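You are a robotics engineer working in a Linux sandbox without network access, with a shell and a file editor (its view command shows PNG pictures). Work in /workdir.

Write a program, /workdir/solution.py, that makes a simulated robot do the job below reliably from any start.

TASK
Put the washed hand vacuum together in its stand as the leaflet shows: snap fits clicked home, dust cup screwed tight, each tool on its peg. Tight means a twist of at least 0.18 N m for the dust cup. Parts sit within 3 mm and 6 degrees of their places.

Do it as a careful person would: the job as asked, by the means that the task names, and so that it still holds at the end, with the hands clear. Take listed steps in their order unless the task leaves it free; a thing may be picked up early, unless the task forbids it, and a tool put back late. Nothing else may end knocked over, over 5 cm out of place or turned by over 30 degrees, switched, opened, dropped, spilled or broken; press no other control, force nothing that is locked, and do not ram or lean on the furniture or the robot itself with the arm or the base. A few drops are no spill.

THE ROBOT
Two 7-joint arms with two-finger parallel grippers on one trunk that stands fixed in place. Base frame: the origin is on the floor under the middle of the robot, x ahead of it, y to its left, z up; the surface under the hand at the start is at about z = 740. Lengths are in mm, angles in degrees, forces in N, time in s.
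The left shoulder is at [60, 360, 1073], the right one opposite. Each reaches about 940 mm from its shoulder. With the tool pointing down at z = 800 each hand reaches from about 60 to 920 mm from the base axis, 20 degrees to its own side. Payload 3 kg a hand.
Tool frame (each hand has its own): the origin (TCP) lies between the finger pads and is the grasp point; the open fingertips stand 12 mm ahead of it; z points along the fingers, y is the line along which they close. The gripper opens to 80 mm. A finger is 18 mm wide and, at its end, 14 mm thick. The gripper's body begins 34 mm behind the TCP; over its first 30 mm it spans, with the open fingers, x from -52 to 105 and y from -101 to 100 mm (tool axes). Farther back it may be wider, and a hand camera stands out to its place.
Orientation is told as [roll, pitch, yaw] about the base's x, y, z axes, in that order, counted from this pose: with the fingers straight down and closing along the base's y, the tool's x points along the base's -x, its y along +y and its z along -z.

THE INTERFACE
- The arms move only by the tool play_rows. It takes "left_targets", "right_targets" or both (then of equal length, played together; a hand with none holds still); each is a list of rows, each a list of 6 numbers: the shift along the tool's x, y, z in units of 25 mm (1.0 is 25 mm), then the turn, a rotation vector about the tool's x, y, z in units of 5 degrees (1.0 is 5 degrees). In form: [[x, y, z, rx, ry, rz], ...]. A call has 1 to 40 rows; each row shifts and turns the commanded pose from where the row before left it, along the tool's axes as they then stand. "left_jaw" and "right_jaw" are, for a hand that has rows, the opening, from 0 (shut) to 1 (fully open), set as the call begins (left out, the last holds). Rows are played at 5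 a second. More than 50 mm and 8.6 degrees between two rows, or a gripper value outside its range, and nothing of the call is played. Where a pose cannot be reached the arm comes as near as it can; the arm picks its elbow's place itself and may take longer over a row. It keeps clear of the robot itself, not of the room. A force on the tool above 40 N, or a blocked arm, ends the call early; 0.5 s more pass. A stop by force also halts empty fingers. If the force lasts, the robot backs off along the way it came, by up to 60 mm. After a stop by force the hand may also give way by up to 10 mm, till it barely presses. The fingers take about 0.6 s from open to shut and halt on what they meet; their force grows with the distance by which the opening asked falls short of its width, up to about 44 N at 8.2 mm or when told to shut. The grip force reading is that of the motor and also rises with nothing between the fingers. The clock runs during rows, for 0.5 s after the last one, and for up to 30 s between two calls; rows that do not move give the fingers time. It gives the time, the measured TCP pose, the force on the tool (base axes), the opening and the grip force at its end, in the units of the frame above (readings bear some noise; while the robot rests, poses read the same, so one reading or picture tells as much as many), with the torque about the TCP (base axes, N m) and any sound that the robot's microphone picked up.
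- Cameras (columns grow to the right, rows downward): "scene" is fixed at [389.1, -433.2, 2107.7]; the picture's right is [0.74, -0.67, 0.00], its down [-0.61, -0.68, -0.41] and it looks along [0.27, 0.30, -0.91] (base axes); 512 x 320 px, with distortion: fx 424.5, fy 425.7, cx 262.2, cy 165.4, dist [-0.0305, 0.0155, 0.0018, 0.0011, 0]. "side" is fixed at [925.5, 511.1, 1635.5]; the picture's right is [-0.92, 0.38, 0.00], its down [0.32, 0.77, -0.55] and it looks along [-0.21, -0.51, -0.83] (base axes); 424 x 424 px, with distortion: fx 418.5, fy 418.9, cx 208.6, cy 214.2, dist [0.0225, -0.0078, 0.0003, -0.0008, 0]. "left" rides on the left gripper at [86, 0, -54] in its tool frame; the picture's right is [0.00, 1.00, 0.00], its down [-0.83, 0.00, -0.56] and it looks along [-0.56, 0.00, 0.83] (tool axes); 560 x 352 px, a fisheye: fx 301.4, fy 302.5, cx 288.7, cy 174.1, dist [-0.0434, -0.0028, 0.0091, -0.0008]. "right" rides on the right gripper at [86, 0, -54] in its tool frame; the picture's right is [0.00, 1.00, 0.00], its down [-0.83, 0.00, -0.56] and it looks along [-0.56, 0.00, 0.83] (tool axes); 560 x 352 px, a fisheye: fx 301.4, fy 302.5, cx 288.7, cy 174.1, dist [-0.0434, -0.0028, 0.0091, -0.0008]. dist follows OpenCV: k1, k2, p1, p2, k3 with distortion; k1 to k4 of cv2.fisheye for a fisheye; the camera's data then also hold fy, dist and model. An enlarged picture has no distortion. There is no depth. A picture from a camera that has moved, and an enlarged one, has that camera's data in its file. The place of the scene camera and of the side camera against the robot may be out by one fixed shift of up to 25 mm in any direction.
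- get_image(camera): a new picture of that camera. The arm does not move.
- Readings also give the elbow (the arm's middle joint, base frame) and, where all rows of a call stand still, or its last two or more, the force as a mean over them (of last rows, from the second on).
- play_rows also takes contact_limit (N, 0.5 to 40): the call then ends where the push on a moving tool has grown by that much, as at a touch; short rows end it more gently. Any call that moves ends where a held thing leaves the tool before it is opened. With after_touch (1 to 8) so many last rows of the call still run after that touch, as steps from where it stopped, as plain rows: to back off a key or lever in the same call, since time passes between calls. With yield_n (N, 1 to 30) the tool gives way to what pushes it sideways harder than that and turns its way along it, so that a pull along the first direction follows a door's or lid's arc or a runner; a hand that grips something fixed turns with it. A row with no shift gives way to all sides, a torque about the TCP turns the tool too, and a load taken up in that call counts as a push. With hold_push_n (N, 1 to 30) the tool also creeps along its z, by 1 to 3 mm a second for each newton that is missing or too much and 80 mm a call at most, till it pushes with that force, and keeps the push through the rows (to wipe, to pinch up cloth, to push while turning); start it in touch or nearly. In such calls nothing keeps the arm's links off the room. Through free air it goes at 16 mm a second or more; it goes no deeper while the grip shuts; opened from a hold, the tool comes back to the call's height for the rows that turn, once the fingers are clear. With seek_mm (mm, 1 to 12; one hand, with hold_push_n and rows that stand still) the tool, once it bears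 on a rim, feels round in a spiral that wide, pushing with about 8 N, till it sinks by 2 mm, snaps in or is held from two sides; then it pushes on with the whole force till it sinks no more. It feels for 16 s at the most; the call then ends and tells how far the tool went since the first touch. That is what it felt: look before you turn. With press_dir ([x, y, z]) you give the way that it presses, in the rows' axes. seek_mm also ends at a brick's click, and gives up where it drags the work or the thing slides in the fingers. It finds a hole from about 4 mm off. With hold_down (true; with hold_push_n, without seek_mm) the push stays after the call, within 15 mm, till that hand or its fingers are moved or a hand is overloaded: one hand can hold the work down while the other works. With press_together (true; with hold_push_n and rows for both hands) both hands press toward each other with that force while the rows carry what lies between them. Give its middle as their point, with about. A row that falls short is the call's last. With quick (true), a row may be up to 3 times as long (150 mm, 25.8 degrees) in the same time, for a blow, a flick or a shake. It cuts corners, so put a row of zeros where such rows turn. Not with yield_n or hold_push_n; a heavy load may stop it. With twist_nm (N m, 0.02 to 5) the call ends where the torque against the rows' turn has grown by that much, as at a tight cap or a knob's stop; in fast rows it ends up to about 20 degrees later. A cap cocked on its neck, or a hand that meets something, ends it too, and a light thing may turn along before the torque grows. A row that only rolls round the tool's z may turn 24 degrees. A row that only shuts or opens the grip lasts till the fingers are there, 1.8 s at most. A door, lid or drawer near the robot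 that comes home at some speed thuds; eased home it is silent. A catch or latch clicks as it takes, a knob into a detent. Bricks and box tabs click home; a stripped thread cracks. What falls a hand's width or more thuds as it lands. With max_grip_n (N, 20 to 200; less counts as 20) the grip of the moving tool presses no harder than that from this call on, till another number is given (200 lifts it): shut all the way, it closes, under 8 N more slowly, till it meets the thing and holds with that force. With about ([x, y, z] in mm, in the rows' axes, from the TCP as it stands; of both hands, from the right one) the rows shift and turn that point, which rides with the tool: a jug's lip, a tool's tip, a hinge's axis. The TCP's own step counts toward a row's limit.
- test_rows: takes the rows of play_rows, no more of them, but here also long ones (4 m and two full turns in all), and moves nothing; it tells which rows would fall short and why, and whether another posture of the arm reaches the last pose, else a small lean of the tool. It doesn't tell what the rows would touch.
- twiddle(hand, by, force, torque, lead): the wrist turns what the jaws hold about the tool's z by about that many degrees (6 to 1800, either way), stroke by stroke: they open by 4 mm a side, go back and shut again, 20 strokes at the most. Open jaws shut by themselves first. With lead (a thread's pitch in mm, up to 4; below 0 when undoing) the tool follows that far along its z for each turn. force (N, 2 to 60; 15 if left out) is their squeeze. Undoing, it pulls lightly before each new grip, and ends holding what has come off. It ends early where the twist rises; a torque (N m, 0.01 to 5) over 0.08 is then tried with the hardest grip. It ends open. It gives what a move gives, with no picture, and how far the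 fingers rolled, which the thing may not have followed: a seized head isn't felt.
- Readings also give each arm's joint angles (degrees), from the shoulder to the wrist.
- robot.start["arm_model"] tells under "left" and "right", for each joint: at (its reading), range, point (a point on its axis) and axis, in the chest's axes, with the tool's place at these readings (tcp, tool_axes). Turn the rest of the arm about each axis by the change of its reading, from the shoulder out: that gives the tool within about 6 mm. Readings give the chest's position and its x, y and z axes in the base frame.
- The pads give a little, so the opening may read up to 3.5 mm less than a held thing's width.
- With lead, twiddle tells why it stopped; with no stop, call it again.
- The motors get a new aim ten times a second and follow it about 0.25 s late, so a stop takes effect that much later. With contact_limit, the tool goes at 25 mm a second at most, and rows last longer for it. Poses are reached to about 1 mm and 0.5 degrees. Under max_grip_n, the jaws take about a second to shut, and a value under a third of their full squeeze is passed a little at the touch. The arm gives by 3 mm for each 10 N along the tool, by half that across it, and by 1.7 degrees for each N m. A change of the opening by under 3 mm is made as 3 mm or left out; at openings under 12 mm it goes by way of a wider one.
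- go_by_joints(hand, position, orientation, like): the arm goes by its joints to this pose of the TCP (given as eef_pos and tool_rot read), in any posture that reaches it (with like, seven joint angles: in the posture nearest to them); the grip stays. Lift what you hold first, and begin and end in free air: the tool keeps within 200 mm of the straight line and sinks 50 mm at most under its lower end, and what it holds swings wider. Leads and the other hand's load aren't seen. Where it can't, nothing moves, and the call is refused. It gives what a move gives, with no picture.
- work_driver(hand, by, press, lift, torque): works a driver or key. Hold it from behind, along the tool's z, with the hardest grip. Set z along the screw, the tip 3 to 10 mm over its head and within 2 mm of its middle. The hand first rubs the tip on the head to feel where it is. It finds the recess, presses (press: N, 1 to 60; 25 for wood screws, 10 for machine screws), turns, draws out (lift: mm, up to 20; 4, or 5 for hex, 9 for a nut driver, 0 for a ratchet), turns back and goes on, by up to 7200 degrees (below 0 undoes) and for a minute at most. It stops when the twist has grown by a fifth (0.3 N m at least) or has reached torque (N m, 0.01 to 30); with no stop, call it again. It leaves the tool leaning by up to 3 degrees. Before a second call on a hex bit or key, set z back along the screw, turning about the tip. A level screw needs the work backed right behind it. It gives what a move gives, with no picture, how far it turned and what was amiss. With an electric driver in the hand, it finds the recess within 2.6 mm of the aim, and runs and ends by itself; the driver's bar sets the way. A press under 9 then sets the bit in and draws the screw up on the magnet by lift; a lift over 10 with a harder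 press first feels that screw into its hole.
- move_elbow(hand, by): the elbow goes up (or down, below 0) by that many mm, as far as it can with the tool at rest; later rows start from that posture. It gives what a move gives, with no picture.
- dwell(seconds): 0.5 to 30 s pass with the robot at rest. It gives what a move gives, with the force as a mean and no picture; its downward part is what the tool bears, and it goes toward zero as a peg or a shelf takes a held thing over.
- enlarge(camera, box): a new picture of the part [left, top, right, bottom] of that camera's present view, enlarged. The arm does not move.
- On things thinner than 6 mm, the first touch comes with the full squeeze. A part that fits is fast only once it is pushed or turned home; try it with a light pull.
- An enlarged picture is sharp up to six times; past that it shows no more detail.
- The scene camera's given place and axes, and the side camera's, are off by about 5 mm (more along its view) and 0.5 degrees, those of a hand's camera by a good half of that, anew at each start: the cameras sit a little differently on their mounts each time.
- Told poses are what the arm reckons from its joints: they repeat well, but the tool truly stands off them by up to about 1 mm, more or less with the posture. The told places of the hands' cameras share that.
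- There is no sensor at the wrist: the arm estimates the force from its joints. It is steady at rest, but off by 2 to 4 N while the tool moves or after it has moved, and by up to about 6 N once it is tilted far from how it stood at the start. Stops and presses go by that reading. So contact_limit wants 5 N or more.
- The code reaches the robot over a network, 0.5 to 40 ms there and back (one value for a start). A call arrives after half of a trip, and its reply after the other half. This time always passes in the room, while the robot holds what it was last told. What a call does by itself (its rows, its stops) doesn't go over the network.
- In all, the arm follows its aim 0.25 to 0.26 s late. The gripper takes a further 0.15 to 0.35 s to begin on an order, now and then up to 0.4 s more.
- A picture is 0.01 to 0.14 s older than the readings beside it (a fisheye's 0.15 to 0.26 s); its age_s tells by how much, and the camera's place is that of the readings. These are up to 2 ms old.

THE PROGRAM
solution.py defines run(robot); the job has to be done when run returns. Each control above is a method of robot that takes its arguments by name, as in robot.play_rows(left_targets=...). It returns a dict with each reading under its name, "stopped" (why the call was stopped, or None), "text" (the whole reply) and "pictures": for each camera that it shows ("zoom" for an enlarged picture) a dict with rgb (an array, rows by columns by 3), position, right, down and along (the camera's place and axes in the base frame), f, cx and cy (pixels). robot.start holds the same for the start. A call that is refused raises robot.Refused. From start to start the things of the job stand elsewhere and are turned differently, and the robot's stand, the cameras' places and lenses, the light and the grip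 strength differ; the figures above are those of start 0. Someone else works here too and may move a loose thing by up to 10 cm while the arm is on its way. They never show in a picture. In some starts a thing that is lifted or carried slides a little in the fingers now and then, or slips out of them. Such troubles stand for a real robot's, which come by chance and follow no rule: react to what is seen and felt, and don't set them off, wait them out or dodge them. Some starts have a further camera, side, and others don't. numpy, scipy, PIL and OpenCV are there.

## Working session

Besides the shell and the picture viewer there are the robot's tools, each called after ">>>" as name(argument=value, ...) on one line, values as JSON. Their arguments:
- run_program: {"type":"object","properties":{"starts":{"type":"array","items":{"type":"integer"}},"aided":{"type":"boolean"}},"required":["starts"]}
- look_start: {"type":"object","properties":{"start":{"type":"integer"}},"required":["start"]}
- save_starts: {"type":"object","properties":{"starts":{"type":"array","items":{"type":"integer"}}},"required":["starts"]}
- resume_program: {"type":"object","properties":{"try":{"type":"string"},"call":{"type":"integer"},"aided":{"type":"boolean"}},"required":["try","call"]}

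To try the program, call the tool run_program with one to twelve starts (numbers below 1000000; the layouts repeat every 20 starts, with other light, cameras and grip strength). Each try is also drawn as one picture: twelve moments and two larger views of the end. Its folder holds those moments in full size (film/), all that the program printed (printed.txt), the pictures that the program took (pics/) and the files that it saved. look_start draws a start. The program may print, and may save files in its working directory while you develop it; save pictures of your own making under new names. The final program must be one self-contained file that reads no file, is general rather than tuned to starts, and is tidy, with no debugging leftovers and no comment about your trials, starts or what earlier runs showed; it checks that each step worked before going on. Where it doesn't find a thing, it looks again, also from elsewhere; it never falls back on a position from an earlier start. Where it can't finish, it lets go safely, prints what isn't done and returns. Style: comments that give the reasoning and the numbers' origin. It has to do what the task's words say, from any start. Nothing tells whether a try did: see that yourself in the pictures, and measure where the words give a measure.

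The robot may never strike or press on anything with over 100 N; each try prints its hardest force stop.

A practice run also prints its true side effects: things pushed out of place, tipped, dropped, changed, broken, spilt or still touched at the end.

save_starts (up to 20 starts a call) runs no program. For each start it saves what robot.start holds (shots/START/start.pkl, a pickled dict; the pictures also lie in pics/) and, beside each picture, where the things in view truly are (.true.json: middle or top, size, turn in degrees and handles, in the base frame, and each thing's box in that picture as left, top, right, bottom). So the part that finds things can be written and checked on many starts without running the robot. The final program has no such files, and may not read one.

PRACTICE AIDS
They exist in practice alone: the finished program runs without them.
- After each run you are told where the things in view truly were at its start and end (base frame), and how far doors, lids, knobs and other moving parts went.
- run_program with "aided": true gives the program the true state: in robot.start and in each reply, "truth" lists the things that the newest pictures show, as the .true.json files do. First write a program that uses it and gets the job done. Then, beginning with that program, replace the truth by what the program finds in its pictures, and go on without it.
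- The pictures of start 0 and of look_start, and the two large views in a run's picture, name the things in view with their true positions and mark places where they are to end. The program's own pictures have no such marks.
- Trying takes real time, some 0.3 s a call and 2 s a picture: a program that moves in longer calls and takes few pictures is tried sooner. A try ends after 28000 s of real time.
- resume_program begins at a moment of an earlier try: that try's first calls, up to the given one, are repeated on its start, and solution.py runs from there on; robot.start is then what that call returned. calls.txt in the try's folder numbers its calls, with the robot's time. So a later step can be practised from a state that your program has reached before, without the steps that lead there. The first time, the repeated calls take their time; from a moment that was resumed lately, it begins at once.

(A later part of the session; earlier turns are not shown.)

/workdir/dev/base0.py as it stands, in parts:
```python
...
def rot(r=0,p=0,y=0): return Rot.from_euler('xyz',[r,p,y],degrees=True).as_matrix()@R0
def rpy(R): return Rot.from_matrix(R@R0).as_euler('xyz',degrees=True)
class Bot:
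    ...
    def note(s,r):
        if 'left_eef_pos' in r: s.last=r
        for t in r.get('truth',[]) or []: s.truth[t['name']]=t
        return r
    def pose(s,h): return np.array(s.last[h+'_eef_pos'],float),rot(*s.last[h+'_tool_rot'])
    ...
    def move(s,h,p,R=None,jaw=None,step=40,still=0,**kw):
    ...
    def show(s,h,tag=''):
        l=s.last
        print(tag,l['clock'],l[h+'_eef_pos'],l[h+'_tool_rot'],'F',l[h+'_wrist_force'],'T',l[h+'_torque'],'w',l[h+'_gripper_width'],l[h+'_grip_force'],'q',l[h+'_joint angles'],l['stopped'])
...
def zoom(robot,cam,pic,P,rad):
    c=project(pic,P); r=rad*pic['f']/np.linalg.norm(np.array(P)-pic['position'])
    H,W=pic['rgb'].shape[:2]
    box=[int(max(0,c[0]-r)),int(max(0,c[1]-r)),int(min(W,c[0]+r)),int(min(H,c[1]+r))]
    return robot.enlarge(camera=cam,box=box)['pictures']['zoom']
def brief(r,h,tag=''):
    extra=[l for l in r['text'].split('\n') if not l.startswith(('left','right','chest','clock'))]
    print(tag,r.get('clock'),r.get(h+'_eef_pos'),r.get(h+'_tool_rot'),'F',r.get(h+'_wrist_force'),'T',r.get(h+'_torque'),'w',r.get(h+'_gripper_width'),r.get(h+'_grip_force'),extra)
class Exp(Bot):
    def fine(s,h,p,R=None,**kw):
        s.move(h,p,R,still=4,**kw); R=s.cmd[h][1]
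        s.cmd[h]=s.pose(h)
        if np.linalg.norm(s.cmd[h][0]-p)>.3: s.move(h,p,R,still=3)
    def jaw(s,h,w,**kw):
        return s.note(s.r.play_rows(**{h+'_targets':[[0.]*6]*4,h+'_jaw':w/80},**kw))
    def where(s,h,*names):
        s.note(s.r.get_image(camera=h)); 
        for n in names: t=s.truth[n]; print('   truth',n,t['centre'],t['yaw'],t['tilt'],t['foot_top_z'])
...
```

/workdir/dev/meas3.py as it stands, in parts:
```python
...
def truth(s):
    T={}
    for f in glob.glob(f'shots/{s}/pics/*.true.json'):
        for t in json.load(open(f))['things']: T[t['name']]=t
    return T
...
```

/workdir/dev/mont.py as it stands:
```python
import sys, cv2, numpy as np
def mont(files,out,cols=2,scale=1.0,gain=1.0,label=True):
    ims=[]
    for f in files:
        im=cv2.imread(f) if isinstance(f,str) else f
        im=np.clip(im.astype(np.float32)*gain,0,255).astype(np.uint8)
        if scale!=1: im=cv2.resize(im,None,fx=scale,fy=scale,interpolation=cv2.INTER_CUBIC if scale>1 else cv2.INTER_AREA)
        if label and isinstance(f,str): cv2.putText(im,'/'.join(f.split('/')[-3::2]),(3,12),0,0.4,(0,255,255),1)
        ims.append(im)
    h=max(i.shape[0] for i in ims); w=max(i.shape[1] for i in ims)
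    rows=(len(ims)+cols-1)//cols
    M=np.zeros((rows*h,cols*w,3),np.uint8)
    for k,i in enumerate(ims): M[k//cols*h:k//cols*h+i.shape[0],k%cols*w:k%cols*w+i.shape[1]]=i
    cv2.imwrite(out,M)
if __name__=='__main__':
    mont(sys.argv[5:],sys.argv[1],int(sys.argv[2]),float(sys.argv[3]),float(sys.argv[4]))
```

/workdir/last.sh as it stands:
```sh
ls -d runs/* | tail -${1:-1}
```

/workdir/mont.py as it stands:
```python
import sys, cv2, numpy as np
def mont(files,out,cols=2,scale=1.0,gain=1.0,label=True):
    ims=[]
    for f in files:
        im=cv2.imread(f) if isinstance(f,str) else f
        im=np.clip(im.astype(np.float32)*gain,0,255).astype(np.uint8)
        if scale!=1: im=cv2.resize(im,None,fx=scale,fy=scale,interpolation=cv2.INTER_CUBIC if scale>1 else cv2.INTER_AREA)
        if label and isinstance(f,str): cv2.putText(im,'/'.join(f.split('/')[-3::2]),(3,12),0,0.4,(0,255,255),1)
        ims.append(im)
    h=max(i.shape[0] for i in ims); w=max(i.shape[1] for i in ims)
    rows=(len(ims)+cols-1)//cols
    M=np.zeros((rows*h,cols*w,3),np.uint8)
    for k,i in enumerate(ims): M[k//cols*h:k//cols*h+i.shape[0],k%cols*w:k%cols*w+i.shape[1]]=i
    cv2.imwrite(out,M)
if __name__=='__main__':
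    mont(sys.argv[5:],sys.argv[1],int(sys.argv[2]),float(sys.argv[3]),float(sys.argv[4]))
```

View /workdir/v/a.png

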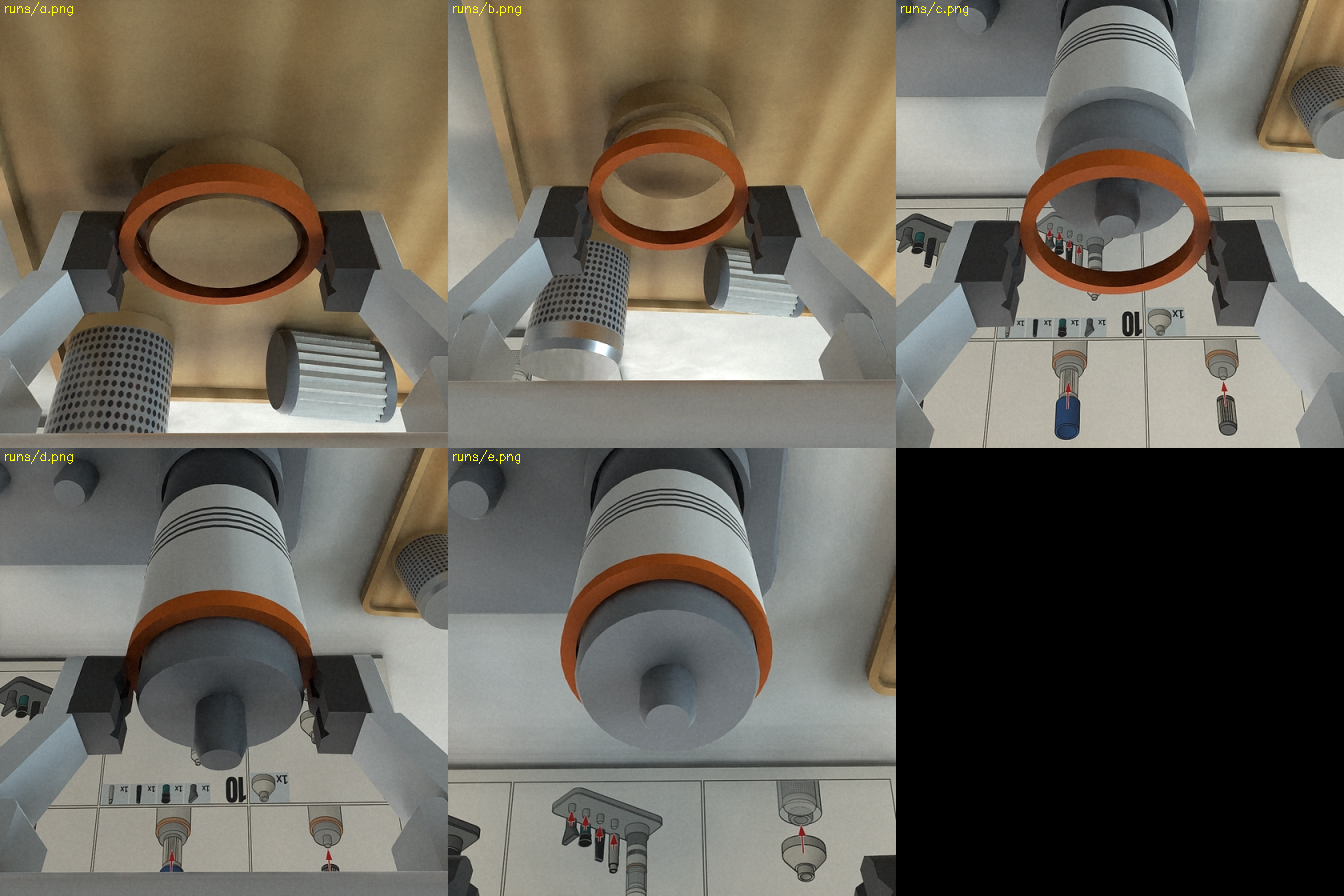

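```bash
cd /workdir; chmod +x last.sh; cat dev/base0.py > solution.py; cat >> solution.py <<'E'
def snap(robot,h,P,rad,name):
    pic=robot.get_image(camera=h)['pictures'][h]
    z=zoom(robot,h,pic,P,rad); cv2.imwrite(name+'.png',z['rgb'][...,::-1])
def run(robot):
    b=Exp(robot); h='left'
    b.move(h,[678,-35,960]); b.move(h,[660,132,960],rot(0,0,0),jaw=58/80)
    b.where(h,'sealing ring'); c=np.array(b.truth['sealing ring']['centre'])
    b.fine(h,[c[0],c[1],800])
    def tr(w,n=0):
        b.jaw(h,56); r=b.jaw(h,w); print('  ',w,r[h+'_gripper_width'],r[h+'_grip_force'],r[h+'_wrist_force'],r['stopped'])
    for yaw in (0,10,20,-10,-20,-30,-45):
      print('yaw',yaw); b.fine(h,[c[0],c[1],767],rot(0,0,yaw)); b.fine(h,[c[0],c[1],767])
      for w in (47.5,45): tr(w)
      if yaw in(0,-30): snap(robot,h,c,32,'y%d'%yaw)
      b.jaw(h,58); b.where(h,'sealing ring')
    b.fine(h,[c[0],c[1],764],rot(0,0,0))
    tr(48)
    for dz in (1,2,3,4,5,6,8,10,20):
        r=b.move(h,[c[0],c[1],764+dz],still=2); brief(r,h,dz); b.where(h,'sealing ring')
    snap(robot,h,c+[0,0,20],32,'up')
E
```

```text
(no output)
```

>>> resume_program(try="007_start9", call=53, aided=true)

```text
start 9: the program ran to its end; ended at 192 s after 99 calls; force stops 0; side effects: none; picture: runs/013_start9/film.png
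truly, at the start (base frame, mm): battery pack middle [753.0, 224.0, 780.0], turned -95.0 degrees; sealing ring middle [660.0, 132.0, 760.0], turned -95.0 degrees; foam sleeve middle [580.0, 255.0, 764.0], turned 1.0 degrees; mesh strainer middle [741.0, 94.0, 768.0], turned -128.0 degrees; extension tube middle [630.0, -443.0, 796.0], turned -173.0 degrees; crevice nozzle middle [605.0, -345.0, 788.0], turned -176.0 degrees; dusting brush middle [576.0, -460.0, 772.0], turned 41.0 degrees; mattress nozzle middle [679.0, -407.0, 775.0], turned -30.0 degrees; motor unit middle [669.0, 232.0, 787.0], turned -95.0 degrees; pleated filter middle [740.0, 171.0, 758.0], turned -101.0 degrees; dust cup middle [746.0, -368.0, 782.0], turned -87.0 degrees; nose cone middle [767.0, -435.0, 765.0], turned -81.0 degrees; vacuum parts tray middle [664.0, 182.0, 751.0], turned -95.0 degrees; nozzle tray middle [664.0, -423.0, 745.0], turned -87.0 degrees; vacuum stand middle [678.0, -130.0, 763.0], turned -90.0 degrees
truly, at the end (base frame, mm): battery pack middle [678.0, -35.0, 794.0], turned -95.0 degrees; sealing ring middle [658.0, 130.0, 760.0], turned -100.0 degrees; foam sleeve middle [581.0, 255.0, 764.0], turned 1.0 degrees; mesh strainer middle [741.0, 95.0, 768.0], turned -128.0 degrees; extension tube middle [630.0, -443.0, 796.0], turned -173.0 degrees; crevice nozzle middle [605.0, -345.0, 788.0], turned -176.0 degrees; dusting brush middle [576.0, -460.0, 772.0], turned 41.0 degrees; mattress nozzle middle [679.0, -407.0, 775.0], turned -30.0 degrees; motor unit middle [678.0, -35.0, 859.0], turned -95.0 degrees; pleated filter middle [743.0, 171.0, 759.0], turned -14.0 degrees; dust cup middle [746.0, -368.0, 782.0], turned -87.0 degrees; nose cone middle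 [767.0, -435.0, 765.0], turned -81.0 degrees; vacuum parts tray middle [665.0, 183.0, 751.0], turned -95.0 degrees; vacuum stand middle [678.0, -130.0, 763.0], turned -90.0 degrees; nozzle tray middle [664.0, -423.0, 745.0], turned -87.0 degrees; vacuum leaflet middle [939.0, -117.0, 873.0], turned -90.0 degrees
.0, 763.0]
yaw -10
   47.5 48.6 4.3 [0.2, -0.1, 0.7] None
   45 48.2 14.4 [0.2, 0.0, 0.6] None
   truth sealing ring [659.0, 132.0, 760.0] -95.0 0 [758.0, 763.0]
yaw -20
   47.5 47.3 0.4 [0.5, 0.3, 0.3] None
   45 47.1 8.4 [0.5, 0.3, 0.4] None
   truth sealing ring [660.0, 132.0, 760.0] -95.0 0 [758.0, 763.0]
yaw -30
   47.5 48.6 4.2 [0.4, -1.3, 0.6] None
   45 48.0 15.0 [0.3, -1.4, 0.6] None
   truth sealing ring [659.0, 131.0, 761.0] -95.0 7 [754.0, 767.0]
yaw -45
   47.5 47.0 28.0 [0.7, -0.1, 0.3] stopped in row 4 (left hand): the held thing left the tool; the commanded pose is now the measured one
   45 47.5 11.8 [1.3, 0.2, 0.3] None
   truth sealing ring [659.0, 132.0, 761.0] -94.0 12 [751.0, 770.0]
   48 48.5 2.6 [-0.8, 0.2, 1.2] None
1 183.5 [659.7, 131.9, 765.5] [-0.1, -0.2, 0.2] F [-1.0, 0.5, 1.1] T [0.02, -0.04, 0.06] w 48.5 2.7 []
   truth sealing ring [659.0, 131.0, 761.0] -96.0 10 [753.0, 770.0]
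2 184.7 [659.7, 131.5, 766.4] [-0.1, -0.2, 0.2] F [-0.8, 0.8, 1.6] T [-0.02, -0.01, 0.04] w 48.5 2.3 []
   truth sealing ring [659.0, 131.0, 762.0] -96.0 10 [754.0, 771.0]
3 185.8 [659.8, 131.5, 767.3] [-0.1, -0.2, 0.2] F [-1.0, 0.6, 1.5] T [-0.01, -0.01, 0.02] w 48.5 3.1 []
   truth sealing ring [659.0, 132.0, 763.0] -96.0 10 [755.0, 772.0]
4 186.9 [659.7, 131.6, 768.4] [-0.1, -0.1, 0.2] F [-1.0, 0.9, 1.2] T [-0.02, 0.01, 0.04] w 48.5 3.2 []
   truth sealing ring [659.0, 132.0, 764.0] -96.0 10 [756.0, 773.0]
5 187.8 [659.7, 131.8, 769.5] [-0.1, -0.2, 0.2] F [-0.8, 1.1, 1.4] T [-0.01, 0.05, -0.02] w 48.1 1.7 ['stopped in row 3 (left hand): the held thing left the tool; the commanded pose is now the measured one']
   truth sealing ring [659.0, 132.0, 763.0] -97.0 9 [755.0, 771.0]
6 188.9 [659.7, 131.8, 769.4] [-0.1, -0.1, 0.2] F [-0.8, 1.1, 1.4] T [-0.02, 0.06, -0.01] w 48.5 3.1 []
   truth sealing ring [659.0, 132.0, 763.0] -97.0 9 [755.0, 771.0]
8 189.8 [659.7, 131.8, 771.7] [-0.1, -0.1, 0.2] F [-0.8, 1.1, 1.1] T [0.03, 0.08, -0.03] w 48.1 1.3 ['stopped in row 3 (left hand): the held thing left the tool; the commanded pose is now the measured one']
   truth sealing ring [659.0, 132.0, 764.0] -97.0 9 [756.0, 772.0]
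10 190.9 [659.7, 131.8, 773.6] [-0.1, -0.1, 0.2] F [-0.9, 0.6, 0.9] T [0.04, 0.03, -0.02] w 47.7 0.6 []
   truth sealing ring [659.0, 132.0, 764.0] -97.0 9 [756.0, 773.0]
20 192.1 [659.3, 131.9, 783.6] [-0.1, -0.2, 0.2] F [-0.9, 0.7, 0.5] T [-0.04, 0.16, 0.13] w 47.6 0.2 []
   truth sealing ring [658.0, 132.0, 767.0] -99.0 15 [756.0, 778.0]
```

```bash
cd /workdir; d=$(./last.sh); python dev/mont.py v/a.png 3 0.9 1.3 runs/012_start9/w43.png $d/y-30.png $d/up.png
```

```text
(no output)
```

View /workdir/v/a.png

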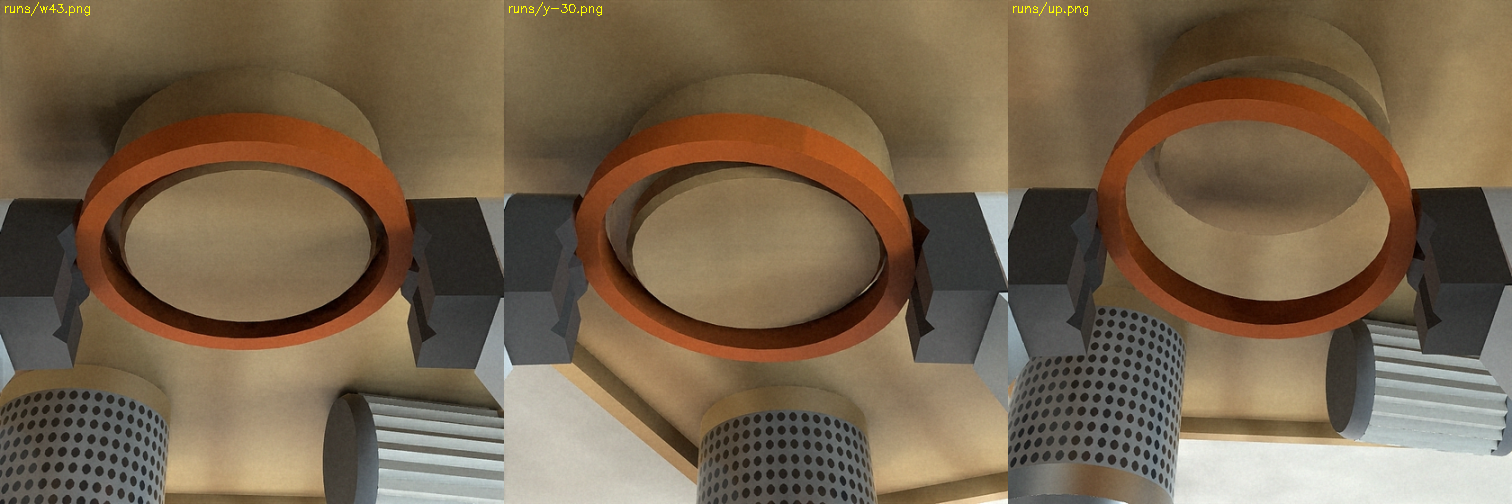

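```bash
cd /workdir; cat dev/base0.py > solution.py; cat >> solution.py <<'E'
def run(robot):
    b=Exp(robot); h='left'
    b.move(h,[678,-35,960]); b.move(h,[660,132,960],rot(0,0,0),jaw=58/80)
    b.where(h,'sealing ring'); c=np.array(b.truth['sealing ring']['centre'])
    b.fine(h,[c[0],c[1],800])
    for speed,less,yaw in [(s,l,y) for s in (50,15,1) for l in (.6,2,4) for y in (-5,10)]:
        z=760.5
        b.note(robot.get_image(camera=h)); t=b.truth['sealing ring']; tr=b.truth['vacuum parts tray']['centre']
        c=np.array([tr[0]-4,tr[1]-50,760.]); yaw=(yaw+t['yaw']+95+15)%30-15
        if t['tilt']>1 or t['centre'][2]>761:
            b.move(h,[c[0],c[1],790],jaw=58/80); b.jaw(h,40); b.move(h,[c[0],c[1],774.5],step=4,still=2); b.move(h,[c[0],c[1],790]); b.jaw(h,58)
            b.note(robot.get_image(camera=h)); t=b.truth['sealing ring']
        p=np.array([*t['centre'][:2],z]); b.fine(h,p,rot(0,0,yaw))
        r=b.jaw(h,46); W=r[h+'_gripper_width']+r[h+'_grip_force']/30; b.jaw(h,53)
        r=b.jaw(h,W-less); s='sp %d less %.1f tilt0 %d W %.1f | shut %.1f %.1f'%(speed,less,t['tilt'],W,r[h+'_gripper_width'],r[h+'_grip_force'])
        for i in range(6):
            r=b.move(h,p+[0,0,50 if speed==50 else 30 if speed>2 else 16],step=speed,still=2)
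            if not r['stopped']: break
        b.note(robot.get_image(camera=h)); t=b.truth['sealing ring']
        off=b.pose(h)[0][2]-t['centre'][2]-.5; print(s,'| stops',i,'w %.1f %.1f'%(r[h+'_gripper_width'],r[h+'_grip_force']),'pad z %.1f'%off,t['centre'],t['tilt'],t['yaw'])
        if t['centre'][2]>764: 
            d=c-t['centre']; b.move(h,b.cmd[h][0]+[d[0],d[1],d[2]+8],still=2);b.move(h,b.cmd[h][0]+[0,0,-6],step=3,still=2)
        b.jaw(h,58)
E
```

```text
(no output)
```

>>> resume_program(try="007_start9", call=53, aided=true)

```text
start 9: the program ran to its end; ended at 437 s after 289 calls; force stops 0; side effects: vac foam on the floor; picture: runs/014_start9/film.png
truly, at the start (base frame, mm): battery pack middle [753.0, 224.0, 780.0], turned -95.0 degrees; sealing ring middle [660.0, 132.0, 760.0], turned -95.0 degrees; foam sleeve middle [580.0, 255.0, 764.0], turned 1.0 degrees; mesh strainer middle [741.0, 94.0, 768.0], turned -128.0 degrees; extension tube middle [630.0, -443.0, 796.0], turned -173.0 degrees; crevice nozzle middle [605.0, -345.0, 788.0], turned -176.0 degrees; dusting brush middle [576.0, -460.0, 772.0], turned 41.0 degrees; mattress nozzle middle [679.0, -407.0, 775.0], turned -30.0 degrees; motor unit middle [669.0, 232.0, 787.0], turned -95.0 degrees; pleated filter middle [740.0, 171.0, 758.0], turned -101.0 degrees; dust cup middle [746.0, -368.0, 782.0], turned -87.0 degrees; nose cone middle [767.0, -435.0, 765.0], turned -81.0 degrees; vacuum parts tray middle [664.0, 182.0, 751.0], turned -95.0 degrees; nozzle tray middle [664.0, -423.0, 745.0], turned -87.0 degrees; vacuum stand middle [678.0, -130.0, 763.0], turned -90.0 degrees
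truly, at the end (base frame, mm): battery pack middle [678.0, -35.0, 794.0], turned -95.0 degrees; sealing ring middle [620.0, 114.0, 760.0], turned -100.0 degrees; foam sleeve middle [606.0, -270.0, 16.0], turned -37.0 degrees; mesh strainer middle [758.0, -60.0, 760.0], turned 0.0 degrees; extension tube middle [630.0, -443.0, 796.0], turned -173.0 degrees; crevice nozzle middle [605.0, -345.0, 788.0], turned -176.0 degrees; dusting brush middle [576.0, -460.0, 772.0], turned 41.0 degrees; mattress nozzle middle [679.0, -407.0, 775.0], turned -30.0 degrees; motor unit middle [678.0, -35.0, 859.0], turned -95.0 degrees; pleated filter middle [972.0, 156.0, 753.0], turned -4.0 degrees; dust cup middle [746.0, -368.0, 782.0], turned -87.0 degrees; nose cone middle [767.0, -435.0, 765.0], turned -81.0 degrees; vacuum parts tray middle [622.0, 164.0, 751.0], turned -92.0 degrees; vacuum stand middle [678.0, -130.0, 763.0], turned -90.0 degrees; nozzle tray middle [664.0, -423.0, 745.0], turned -87.0 degrees; vacuum leaflet middle [939.0, -117.0, 873.0], turned -90.0 degrees
   truth sealing ring [660.0, 132.0, 760.0] -95.0 0 [758.0, 763.0]
sp 50 less 0.6 tilt0 0 W 48.9 | shut 48.1 28.2 | stops 0 w 47.9 0.1 pad z 50.5 [663.0, 132.0, 759.0] 26 -93.0
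sp 50 less 0.6 tilt0 25 W 47.9 | shut 48.0 0.7 | stops 0 w 46.9 0.1 pad z 51.7 [659.0, 129.0, 759.0] 26 -80.0
sp 50 less 2.0 tilt0 24 W 48.3 | shut 47.7 5.2 | stops 1 w 46.0 0.0 pad z 49.5 [657.0, 128.0, 760.0] 14 -73.0
sp 50 less 2.0 tilt0 13 W 47.9 | shut 47.7 8.4 | stops 1 w 44.8 0.0 pad z 51.1 [656.0, 125.0, 759.0] 26 -81.0
sp 50 less 4.0 tilt0 26 W 48.4 | shut 47.9 11.6 | stops 0 w 47.9 12.4 pad z 0.6 [657.0, 123.0, 809.0] 30 -83.0
sp 50 less 4.0 tilt0 28 W 48.2 | shut 47.9 11.9 | stops 0 w 47.7 12.1 pad z -0.4 [652.0, 129.0, 809.0] 27 -77.0
sp 15 less 0.6 tilt0 28 W 48.7 | shut 48.8 1.6 | stops 0 w 49.3 2.8 pad z 5.4 [650.0, 132.0, 784.0] 17 -78.0
sp 15 less 0.6 tilt0 14 W 48.5 | shut 48.6 1.1 | stops 0 w 48.2 0.0 pad z 30.0 [648.0, 139.0, 759.0] 25 -77.0
sp 15 less 2.0 tilt0 25 W 47.8 | shut 47.6 6.0 | stops 0 w 47.9 6.4 pad z 0.4 [645.0, 140.0, 789.0] 29 -83.0
sp 15 less 2.0 tilt0 27 W 47.7 | shut 47.4 6.0 | stops 0 w 48.1 7.7 pad z 1.7 [643.0, 135.0, 787.0] 24 -86.0
sp 15 less 4.0 tilt0 27 W 48.3 | shut 47.9 12.2 | stops 0 w 47.9 12.6 pad z 0.0 [641.0, 133.0, 789.0] 28 -89.0
sp 15 less 4.0 tilt0 28 W 48.1 | shut 47.6 9.3 | stops 0 w 47.9 9.6 pad z 1.4 [638.0, 128.0, 788.0] 26 -89.0
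sp 1 less 0.6 tilt0 26 W 48.8 | shut 49.0 1.9 | stops 0 w 49.4 3.0 pad z 4.1 [633.0, 123.0, 771.0] 21 -91.0
sp 1 less 0.6 tilt0 25 W 48.9 | shut 48.6 0.6 | stops 0 w 48.4 0.1 pad z 16.6 [630.0, 120.0, 759.0] 26 -94.0
sp 1 less 2.0 tilt0 26 W 48.9 | shut 48.7 6.2 | stops 0 w 49.3 7.6 pad z 2.8 [630.0, 121.0, 772.0] 20 -96.0
sp 1 less 2.0 tilt0 25 W 48.1 | shut 47.9 6.7 | stops 0 w 48.1 6.9 pad z 2.5 [625.0, 117.0, 773.0] 17 -98.0
sp 1 less 4.0 tilt0 17 W 48.8 | shut 48.1 17.5 | stops 3 w 43.7 0.0 pad z 16.0 [620.0, 114.0, 760.0] 0 -100.0
sp 1 less 4.0 tilt0 0 W 47.3 | shut 47.0 17.5 | stops 2 w 42.5 0.0 pad z 16.1 [620.0, 114.0, 760.0] 0 -100.0
```

```bash
cd /workdir; cat dev/base0.py > solution.py; cat >> solution.py <<'E'
def snap(robot,h,P,rad,name):
    pic=robot.get_image(camera=h)['pictures'][h]
    z=zoom(robot,h,pic,P,rad); cv2.imwrite(name+'.png',z['rgb'][...,::-1])
def run(robot):
    b=Exp(robot); h='left'
    b.move(h,[678,-35,960]); b.move(h,[660,132,960],rot(0,0,0),jaw=58/80)
    b.where(h,'sealing ring'); c=np.array(b.truth['sealing ring']['centre'])
    b.fine(h,[c[0],c[1],800],rot(0,0,10))
    p=np.array([c[0],c[1],761]); b.fine(h,p)
    for w in (45,48,47.6,47.3,47,46.8,46.6):
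        b.jaw(h,53); r=b.jaw(h,w); brief(r,h,w)
        if w>45 and r[h+'_grip_force']>.45: break
    for dz in (2,4,6,20):
        r=b.move(h,p+[0,0,dz],step=2,still=2); brief(r,h,dz); b.where(h,'sealing ring')
    snap(robot,h,c+[0,0,20],36,'u47')
    for w in (44,41,38,34,30):
        r=b.jaw(h,w); brief(r,h,w); b.where(h,'sealing ring'); snap(robot,h,c+[0,0,20],36,'u%d'%w)
E
```

```text
(no output)
```

>>> resume_program(try="007_start9", call=53, aided=true)

```text
start 9: the program ran to its end; ended at 110 s after 43 calls; force stops 0; side effects: none; picture: runs/015_start9/film.png
truly, at the start (base frame, mm): battery pack middle [753.0, 224.0, 780.0], turned -95.0 degrees; sealing ring middle [660.0, 132.0, 760.0], turned -95.0 degrees; foam sleeve middle [580.0, 255.0, 764.0], turned 1.0 degrees; mesh strainer middle [741.0, 94.0, 768.0], turned -128.0 degrees; extension tube middle [630.0, -443.0, 796.0], turned -173.0 degrees; crevice nozzle middle [605.0, -345.0, 788.0], turned -176.0 degrees; dusting brush middle [576.0, -460.0, 772.0], turned 41.0 degrees; mattress nozzle middle [679.0, -407.0, 775.0], turned -30.0 degrees; motor unit middle [669.0, 232.0, 787.0], turned -95.0 degrees; pleated filter middle [740.0, 171.0, 758.0], turned -101.0 degrees; dust cup middle [746.0, -368.0, 782.0], turned -87.0 degrees; nose cone middle [767.0, -435.0, 765.0], turned -81.0 degrees; vacuum parts tray middle [664.0, 182.0, 751.0], turned -95.0 degrees; nozzle tray middle [664.0, -423.0, 745.0], turned -87.0 degrees; vacuum stand middle [678.0, -130.0, 763.0], turned -90.0 degrees
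truly, at the end (base frame, mm): battery pack middle [678.0, -35.0, 794.0], turned -95.0 degrees; sealing ring middle [660.0, 132.0, 760.0], turned -95.0 degrees; foam sleeve middle [580.0, 255.0, 764.0], turned 1.0 degrees; mesh strainer middle [741.0, 94.0, 768.0], turned -128.0 degrees; extension tube middle [630.0, -443.0, 796.0], turned -173.0 degrees; crevice nozzle middle [605.0, -345.0, 788.0], turned -176.0 degrees; dusting brush middle [576.0, -460.0, 772.0], turned 41.0 degrees; mattress nozzle middle [679.0, -407.0, 775.0], turned -30.0 degrees; motor unit middle [678.0, -35.0, 859.0], turned -95.0 degrees; pleated filter middle [743.0, 170.0, 759.0], turned -14.0 degrees; dust cup middle [746.0, -368.0, 782.0], turned -87.0 degrees; nose cone middle [767.0, -435.0, 765.0], turned -81.0 degrees; vacuum parts tray middle [664.0, 182.0, 751.0], turned -95.0 degrees; vacuum stand middle [678.0, -130.0, 763.0], turned -90.0 degrees; nozzle tray middle [664.0, -423.0, 745.0], turned -87.0 degrees; vacuum leaflet middle [939.0, -117.0, 873.0], turned -90.0 degrees
   truth sealing ring [660.0, 132.0, 760.0] -95.0 0 [758.0, 763.0]
45 89.4 [660.1, 132.2, 760.9] [0.2, -0.4, 9.9] F [0.2, -0.1, 2.5] T [0.0, 0.04, 0.02] w 47.1 9.5 []
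48 93.0 [660.1, 132.2, 760.9] [0.2, -0.4, 9.9] F [0.2, 0.1, 2.3] T [-0.01, 0.04, 0.02] w 48.1 0.0 []
47.6 96.1 [660.1, 132.2, 760.9] [0.2, -0.4, 9.9] F [0.1, -0.1, 2.4] T [0.0, 0.03, 0.02] w 47.3 0.7 []
2 97.2 [660.1, 132.0, 762.8] [0.2, -0.4, 9.9] F [0.4, 0.1, 2.7] T [-0.06, 0.11, 0.01] w 47.3 1.2 []
   truth sealing ring [660.0, 132.0, 762.0] -95.0 0 [760.0, 765.0]
4 98.4 [660.2, 132.1, 764.8] [0.2, -0.4, 9.9] F [-0.1, 0.2, 2.6] T [-0.04, 0.01, -0.07] w 47.3 0.8 []
   truth sealing ring [660.0, 132.0, 764.0] -95.0 0 [762.0, 767.0]
6 99.5 [660.2, 131.9, 766.7] [0.2, -0.4, 9.9] F [0.4, 0.2, 2.5] T [0.01, 0.05, -0.09] w 47.3 1.3 []
   truth sealing ring [660.0, 132.0, 766.0] -95.0 0 [764.0, 769.0]
20 101.9 [660.3, 131.6, 781.0] [0.2, -0.4, 9.9] F [0.7, 0.6, 2.4] T [-0.02, 0.01, 0.13] w 47.3 0.0 []
   truth sealing ring [660.0, 131.0, 781.0] -95.0 0 [778.0, 783.0]
44 103.7 [660.3, 131.6, 781.0] [0.2, -0.4, 9.9] F [0.8, 0.7, 2.4] T [-0.03, 0.01, 0.13] w 42.7 0.9 []
   truth sealing ring [660.0, 131.0, 769.0] -95.0 0 [766.0, 772.0]
41 105.1 [660.3, 131.6, 781.0] [0.2, -0.4, 9.9] F [0.8, 0.7, 2.6] T [-0.03, 0.02, 0.13] w 42.4 0.1 []
   truth sealing ring [660.0, 132.0, 760.0] -95.0 0 [758.0, 763.0]
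38 106.9 [660.3, 131.6, 781.0] [0.2, -0.4, 9.9] F [0.7, 0.8, 2.6] T [-0.04, 0.0, 0.13] w 38.3 0.0 []
   truth sealing ring [660.0, 132.0, 760.0] -95.0 0 [758.0, 763.0]
34 108.8 [660.3, 131.6, 781.0] [0.2, -0.4, 9.9] F [0.9, 0.6, 2.5] T [-0.01, 0.02, 0.13] w 34.3 0.2 []
   truth sealing ring [660.0, 132.0, 760.0] -95.0 0 [758.0, 763.0]
30 110.4 [660.3, 131.6, 781.0] [0.2, -0.4, 9.9] F [0.8, 0.7, 2.6] T [-0.04, 0.02, 0.12] w 30.2 0.0 []
   truth sealing ring [660.0, 132.0, 760.0] -95.0 0 [758.0, 763.0]
```

```bash
cd /workdir; d=$(./last.sh); head -8 $d/printed.txt | cut -c1-200; python dev/mont.py v/a.png 3 0.8 1.3 $d/u47.png $d/u44.png $d/u41.png $d/u38.png $d/u34.png $d/u30.png
```

```text
   truth sealing ring [660.0, 132.0, 760.0] -95.0 0 [758.0, 763.0]
45 89.4 [660.1, 132.2, 760.9] [0.2, -0.4, 9.9] F [0.2, -0.1, 2.5] T [0.0, 0.04, 0.02] w 47.1 9.5 []
48 93.0 [660.1, 132.2, 760.9] [0.2, -0.4, 9.9] F [0.2, 0.1, 2.3] T [-0.01, 0.04, 0.02] w 48.1 0.0 []
47.6 96.1 [660.1, 132.2, 760.9] [0.2, -0.4, 9.9] F [0.1, -0.1, 2.4] T [0.0, 0.03, 0.02] w 47.3 0.7 []
2 97.2 [660.1, 132.0, 762.8] [0.2, -0.4, 9.9] F [0.4, 0.1, 2.7] T [-0.06, 0.11, 0.01] w 47.3 1.2 []
   truth sealing ring [660.0, 132.0, 762.0] -95.0 0 [760.0, 765.0]
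4 98.4 [660.2, 132.1, 764.8] [0.2, -0.4, 9.9] F [-0.1, 0.2, 2.6] T [-0.04, 0.01, -0.07] w 47.3 0.8 []
   truth sealing ring [660.0, 132.0, 764.0] -95.0 0 [762.0, 767.0]
```

View /workdir/v/a.png

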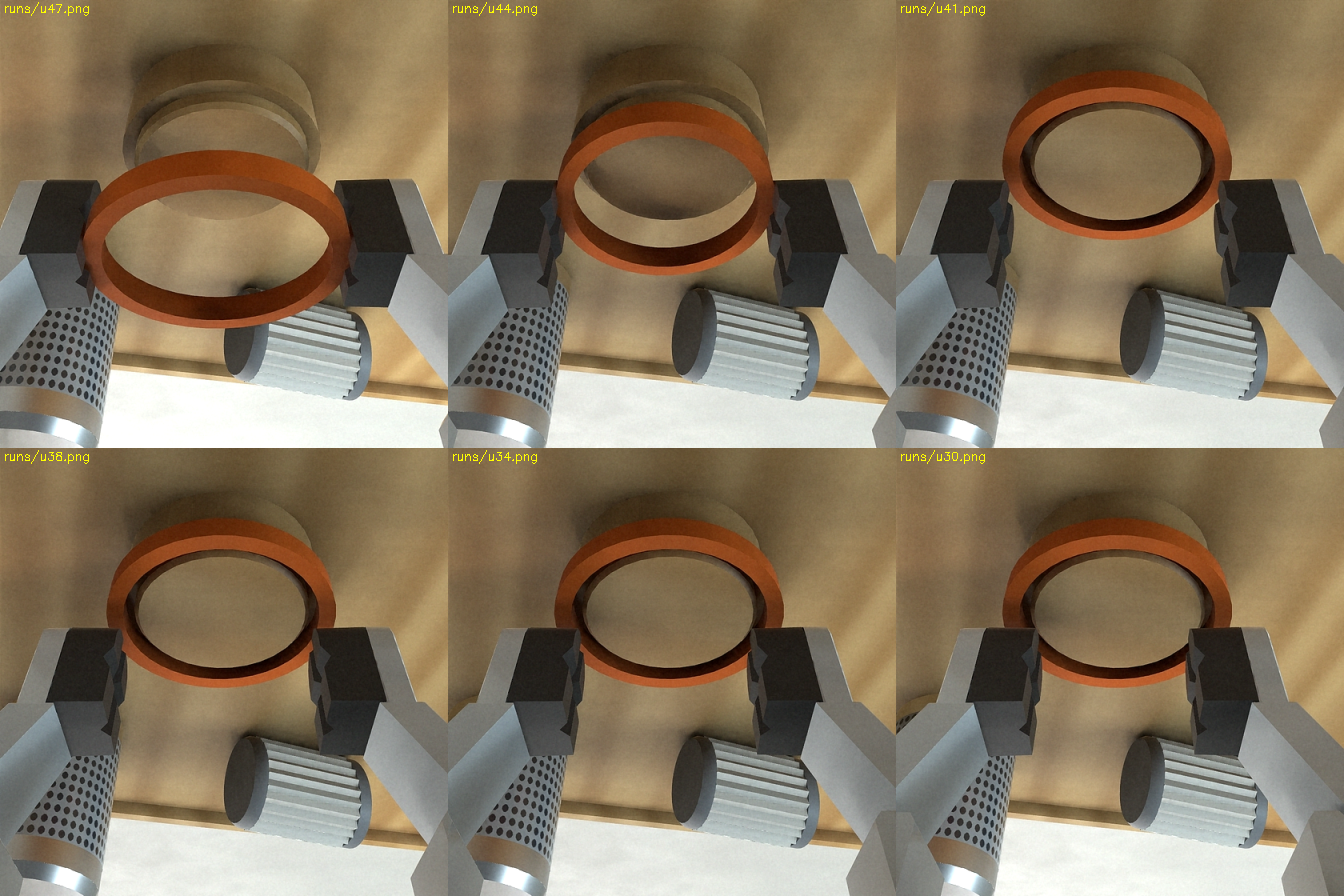

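```bash
cd /workdir; cat >> dev/base0.py <<'E'
def snap(robot,h,P,rad,name):
    pic=robot.get_image(camera=h)['pictures'][h]
    z=zoom(robot,h,pic,P,rad); cv2.imwrite(name+'.png',z['rgb'][...,::-1])
def byj(b,h,p,R,like=None):
    kw={} if like is None else {'like':like}
    r=b.note(b.r.go_by_joints(hand=h,position=[float(x) for x in p],orientation=[float(x) for x in rpy(R)],**kw)); b.cmd[h]=(np.array(p,float),R); return r
def frame(z,x):
    z=np.array(z,float); z/=np.linalg.norm(z); x=np.array(x,float); x-=z*(x@z); x/=np.linalg.norm(x); return np.c_[x,np.cross(z,x),z]
def hd(a): return np.array([math.cos(math.radians(a)),math.sin(math.radians(a)),0])
E
cat dev/base0.py > solution.py; cat >> solution.py <<'E'
def run(robot):
    b=Exp(robot); h='left'
    b.move(h,[678,-35,980]); b.move(h,[743,170,960],rot(0,0,76),jaw=42/80)
    b.where(h,'pleated filter'); c=np.array(b.truth['pleated filter']['centre'])
    p=c+hd(-104)*8; p[2]=760; b.fine(h,p+[0,0,40]); b.fine(h,p); brief(b.jaw(h,0),h,'shut'); snap(robot,h,c,40,'a')
    brief(b.move(h,[700,170,960],still=2),h,'up'); b.where(h,'pleated filter'); b.show(h)
    R=frame(hd(-60),[0,0,1]); tgt=np.array([678,-35,888+28.])-1.4*R[:,2]
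    r=byj(b,h,tgt+[-20,60,60],R,[25,37,0,109,140,63,21]); print(r['text']); b.where(h,'pleated filter')
    b.fine(h,tgt+[0,0,20],R); b.show(h); b.where(h,'pleated filter'); snap(robot,h,[678,-35,915],50,'b')
    b.move('right',[640,-200,960],rot(0,0,90)); snap(robot,'right',[678,-35,915],50,'c')
    for dz in (10,6,2,0,-2):
        r=b.move(h,tgt+[0,0,dz],step=3,still=3,contact_limit=8); brief(r,h,dz); b.where(h,'pleated filter')
        if r['stopped']: break
    for f in (8,15,25):
        r=b.note(robot.play_rows(left_targets=[[0.]*6]*6,hold_push_n=f,press_dir=[-1,0,0])); brief(r,h,'push %d'%f); b.where(h,'pleated filter')
    b.cmd[h]=b.pose(h)
    brief(b.jaw(h,45),h,'open'); b.where(h,'pleated filter')
    b.move(h,b.cmd[h][0]+[0,0,70],still=3); b.show(h); snap(robot,'right',[678,-35,915],50,'d')
E
```

```text
(no output)
```

>>> resume_program(try="009_start9", call=93, aided=true)

```text
start 9: the program ran to its end; ended at 148 s after 42 calls; force stops 0; side effects: none; picture: runs/016_start9/film.png
truly, at the start (base frame, mm): battery pack middle [753.0, 224.0, 780.0], turned -95.0 degrees; sealing ring middle [660.0, 132.0, 760.0], turned -95.0 degrees; foam sleeve middle [580.0, 255.0, 764.0], turned 1.0 degrees; mesh strainer middle [741.0, 94.0, 768.0], turned -128.0 degrees; extension tube middle [630.0, -443.0, 796.0], turned -173.0 degrees; crevice nozzle middle [605.0, -345.0, 788.0], turned -176.0 degrees; dusting brush middle [576.0, -460.0, 772.0], turned 41.0 degrees; mattress nozzle middle [679.0, -407.0, 775.0], turned -30.0 degrees; motor unit middle [669.0, 232.0, 787.0], turned -95.0 degrees; pleated filter middle [740.0, 171.0, 758.0], turned -101.0 degrees; dust cup middle [746.0, -368.0, 782.0], turned -87.0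 degrees; nose cone middle [767.0, -435.0, 765.0], turned -81.0 degrees; vacuum parts tray middle [664.0, 182.0, 751.0], turned -95.0 degrees; nozzle tray middle [664.0, -423.0, 745.0], turned -87.0 degrees; vacuum stand middle [678.0, -130.0, 763.0], turned -90.0 degrees
truly, at the end (base frame, mm): battery pack middle [678.0, -35.0, 794.0], turned -95.0 degrees; sealing ring middle [678.0, -35.0, 876.0], turned -96.0 degrees; foam sleeve middle [581.0, 255.0, 764.0], turned 1.0 degrees; mesh strainer middle [741.0, 94.0, 768.0], turned -128.0 degrees; extension tube middle [630.0, -443.0, 796.0], turned -173.0 degrees; crevice nozzle middle [605.0, -345.0, 788.0], turned -176.0 degrees; dusting brush middle [576.0, -460.0, 772.0], turned 41.0 degrees; mattress nozzle middle [679.0, -407.0, 775.0], turned -30.0 degrees; motor unit middle [678.0, -35.0, 859.0], turned -95.0 degrees; pleated filter middle [678.0, -35.0, 908.0], turned 108.0 degrees; dust cup middle [746.0, -368.0, 782.0], turned -87.0 degrees; nose cone middle [767.0, -435.0, 765.0], turned -81.0 degrees; vacuum stand middle [678.0, -130.0, 763.0], turned -90.0 degrees; vacuum leaflet middle [939.0, -117.0, 873.0], turned -90.0 degrees; nozzle tray middle [664.0, -423.0, 745.0], turned -87.0 degrees; vacuum parts tray middle [665.0, 182.0, 751.0], turned -95.0 degrees
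133.3, 61.9, 22.2]
left_elbow: [260.0, 300.9, 1324.0]
right_eef_pos: [499.3, -399.4, 1049.9]
right_tool_rot: [0.0, 0.0, 0.0]
right_wrist_force: [1.2, 0.6, -1.7]
right_torque: [-0.05, 0.03, 0.05]
right_gripper_width: 80.0
right_grip_force: 0.0
right_joint angles: [-2.0, -16.9, -3.0, 140.2, -1.0, 56.7, -4.3]
right_elbow: [47.0, -364.0, 1399.0]
chest position: [-0.1, -0.1, 1072.9]
chest axes: [[1.0, 0.0, 0.0], [0.0, 1.0, 0.0], [0.0, 0.0, 1.0]]
   truth pleated filter [658.0, 24.0, 968.0] 108.0 0 [948.0, 988.0]
 128.3 [677.1, -33.8, 935.9] [-43.8, 89.8, 76.0] F [-3.2, -2.9, 2.3] T [0.77, 0.51, 0.61] w 23.6 30.3 q [17.1, 35.6, 9.1, 109.2, 137.2, 58.7, 18.9] None
   truth pleated filter [678.0, -36.0, 928.0] 108.0 0 [908.0, 948.0]
10 133.3 [677.3, -33.8, 926.2] [-42.5, 89.8, 77.3] F [-3.5, -3.2, 3.1] T [0.82, 0.46, 0.57] w 23.6 30.3 []
   truth pleated filter [678.0, -35.0, 918.0] 108.0 0 [898.0, 938.0]
6 134.9 [676.9, -33.7, 922.1] [-44.1, 89.8, 75.7] F [-3.8, -2.5, 3.4] T [0.78, 0.57, 0.64] w 23.6 29.9 []
   truth pleated filter [678.0, -35.0, 914.0] 108.0 0 [894.0, 934.0]
2 136.4 [676.9, -33.8, 918.6] [-45.3, 89.8, 74.5] F [-3.4, -2.6, 3.0] T [0.79, 0.47, 0.56] w 23.6 30.3 []
   truth pleated filter [678.0, -35.0, 910.0] 108.0 0 [890.0, 930.0]
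0 137.8 [677.3, -34.0, 917.7] [-73.5, 89.9, 46.3] F [-3.5, -2.5, 5.9] T [0.75, 0.5, 0.56] w 23.6 29.8 []
   truth pleated filter [678.0, -36.0, 909.0] 108.0 0 [889.0, 929.0]
-2 139.1 [677.6, -34.2, 917.6] [-100.6, 89.8, 19.2] F [-4.0, -1.9, 8.9] T [0.76, 0.51, 0.56] w 23.6 29.8 []
   truth pleated filter [678.0, -36.0, 909.0] 108.0 0 [889.0, 929.0]
push 8 140.9 [677.8, -34.2, 917.6] [-82.4, 89.8, 37.4] F [-4.0, -1.9, 7.5] T [0.75, 0.51, 0.55] w 23.6 29.9 []
   truth pleated filter [678.0, -36.0, 909.0] 108.0 0 [889.0, 929.0]
push 15 142.6 [677.9, -34.1, 917.5] [-128.7, 89.6, -8.9] F [-4.9, -2.0, 14.1] T [0.76, 0.49, 0.59] w 23.6 30.1 []
   truth pleated filter [679.0, -36.0, 909.0] 108.0 0 [889.0, 929.0]
push 25 144.3 [678.3, -34.1, 916.4] [-145.9, 89.5, -26.2] F [-7.5, 0.4, 23.8] T [0.8, 0.6, 0.59] w 23.6 30.2 ['heard: snap']
   truth pleated filter [679.0, -36.0, 908.0] 108.0 0 [888.0, 928.0]
open 146.5 [678.1, -34.0, 916.5] [-148.4, 89.6, -28.7] F [-4.0, -2.5, 3.0] T [0.77, 0.46, 0.6] w 44.7 0.1 []
   truth pleated filter [678.0, -35.0, 908.0] 108.0 0 [888.0, 928.0]
 148.1 [677.8, -34.0, 975.2] [-54.1, 89.8, 66.1] F [-3.1, -2.1, 2.4] T [0.52, 0.38, 0.44] w 44.7 0.1 q [16.4, 31.0, 10.3, 110.2, 137.0, 55.7, 21.0] None
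```

```bash
cd /workdir; d=$(./last.sh); head -34 $d/printed.txt | cut -c1-230; python dev/mont.py v/a.png 4 0.65 1.3 $d/a.png $d/b.png $d/c.png $d/d.png
```

```text
   truth pleated filter [743.0, 170.0, 759.0] -14.0 90 [744.0, 773.0]
shut 120.6 [741.1, 162.2, 760.2] [-0.3, -0.1, 76.0] F [-1.2, 0.0, 1.5] T [0.07, 0.03, 0.08] w 23.6 29.9 []
up 122.8 [699.7, 169.4, 959.8] [0.0, 0.0, 76.1] F [-1.0, -0.2, 2.3] T [0.18, -0.05, 0.01] w 23.6 29.7 []
   truth pleated filter [702.0, 178.0, 958.0] -15.0 90 [943.0, 973.0]
 122.8 [699.7, 169.4, 959.8] [0.0, 0.0, 76.1] F [-1.0, -0.2, 2.3] T [0.18, -0.05, 0.01] w 23.6 29.7 q [25.5, 27.3, -10.3, 97.7, 5.7, 55.5, 89.2] None
solution.py:91: UserWarning: Gimbal lock detected. Setting third angle to zero since it is not possible to uniquely determine all angles.
  r=byj(b,h,tgt+[-20,60,60],R,[25,37,0,109,140,63,21]); print(r['text']); b.where(h,'pleated filter')
clock: 126.6
left_eef_pos: [657.6, 25.7, 976.4]
left_tool_rot: [-46.2, 89.9, 73.6]
left_wrist_force: [-3.2, -3.0, 2.5]
left_torque: [0.62, 0.34, 0.52]
left_gripper_width: 23.6
left_grip_force: 30.2
left_joint angles: [13.4, 25.1, 7.4, 120.0, 133.3, 61.9, 22.2]
left_elbow: [260.0, 300.9, 1324.0]
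right_eef_pos: [499.3, -399.4, 1049.9]
right_tool_rot: [0.0, 0.0, 0.0]
right_wrist_force: [1.2, 0.6, -1.7]
right_torque: [-0.05, 0.03, 0.05]
right_gripper_width: 80.0
right_grip_force: 0.0
right_joint angles: [-2.0, -16.9, -3.0, 140.2, -1.0, 56.7, -4.3]
right_elbow: [47.0, -364.0, 1399.0]
chest position: [-0.1, -0.1, 1072.9]
chest axes: [[1.0, 0.0, 0.0], [0.0, 1.0, 0.0], [0.0, 0.0, 1.0]]
   truth pleated filter [658.0, 24.0, 968.0] 108.0 0 [948.0, 988.0]
 128.3 [677.1, -33.8, 935.9] [-43.8, 89.8, 76.0] F [-3.2, -2.9, 2.3] T [0.77, 0.51, 0.61] w 23.6 30.3 q [17.1, 35.6, 9.1, 109.2, 137.2, 58.7, 18.9] None
   truth pleated filter [678.0, -36.0, 928.0] 108.0 0 [908.0, 948.0]
10 133.3 [677.3, -33.8, 926.2] [-42.5, 89.8, 77.3] F [-3.5, -3.2, 3.1] T [0.82, 0.46, 0.57] w 23.6 30.3 []
   truth pleated filter [678.0, -35.0, 918.0] 108.0 0 [898.0, 938.0]
6 134.9 [676.9, -33.7, 922.1] [-44.1, 89.8, 75.7] F [-3.8, -2.5, 3.4] T [0.78, 0.57, 0.64] w 23.6 29.9 []
   truth pleated filter [678.0, -35.0, 914.0] 108.0 0 [894.0, 934.0]
2 136.4 [676.9, -33.8, 918.6] [-45.3, 89.8, 74.5] F [-3.4, -2.6, 3.0] T [0.79, 0.47, 0.56] w 23.6 30.3 []
```

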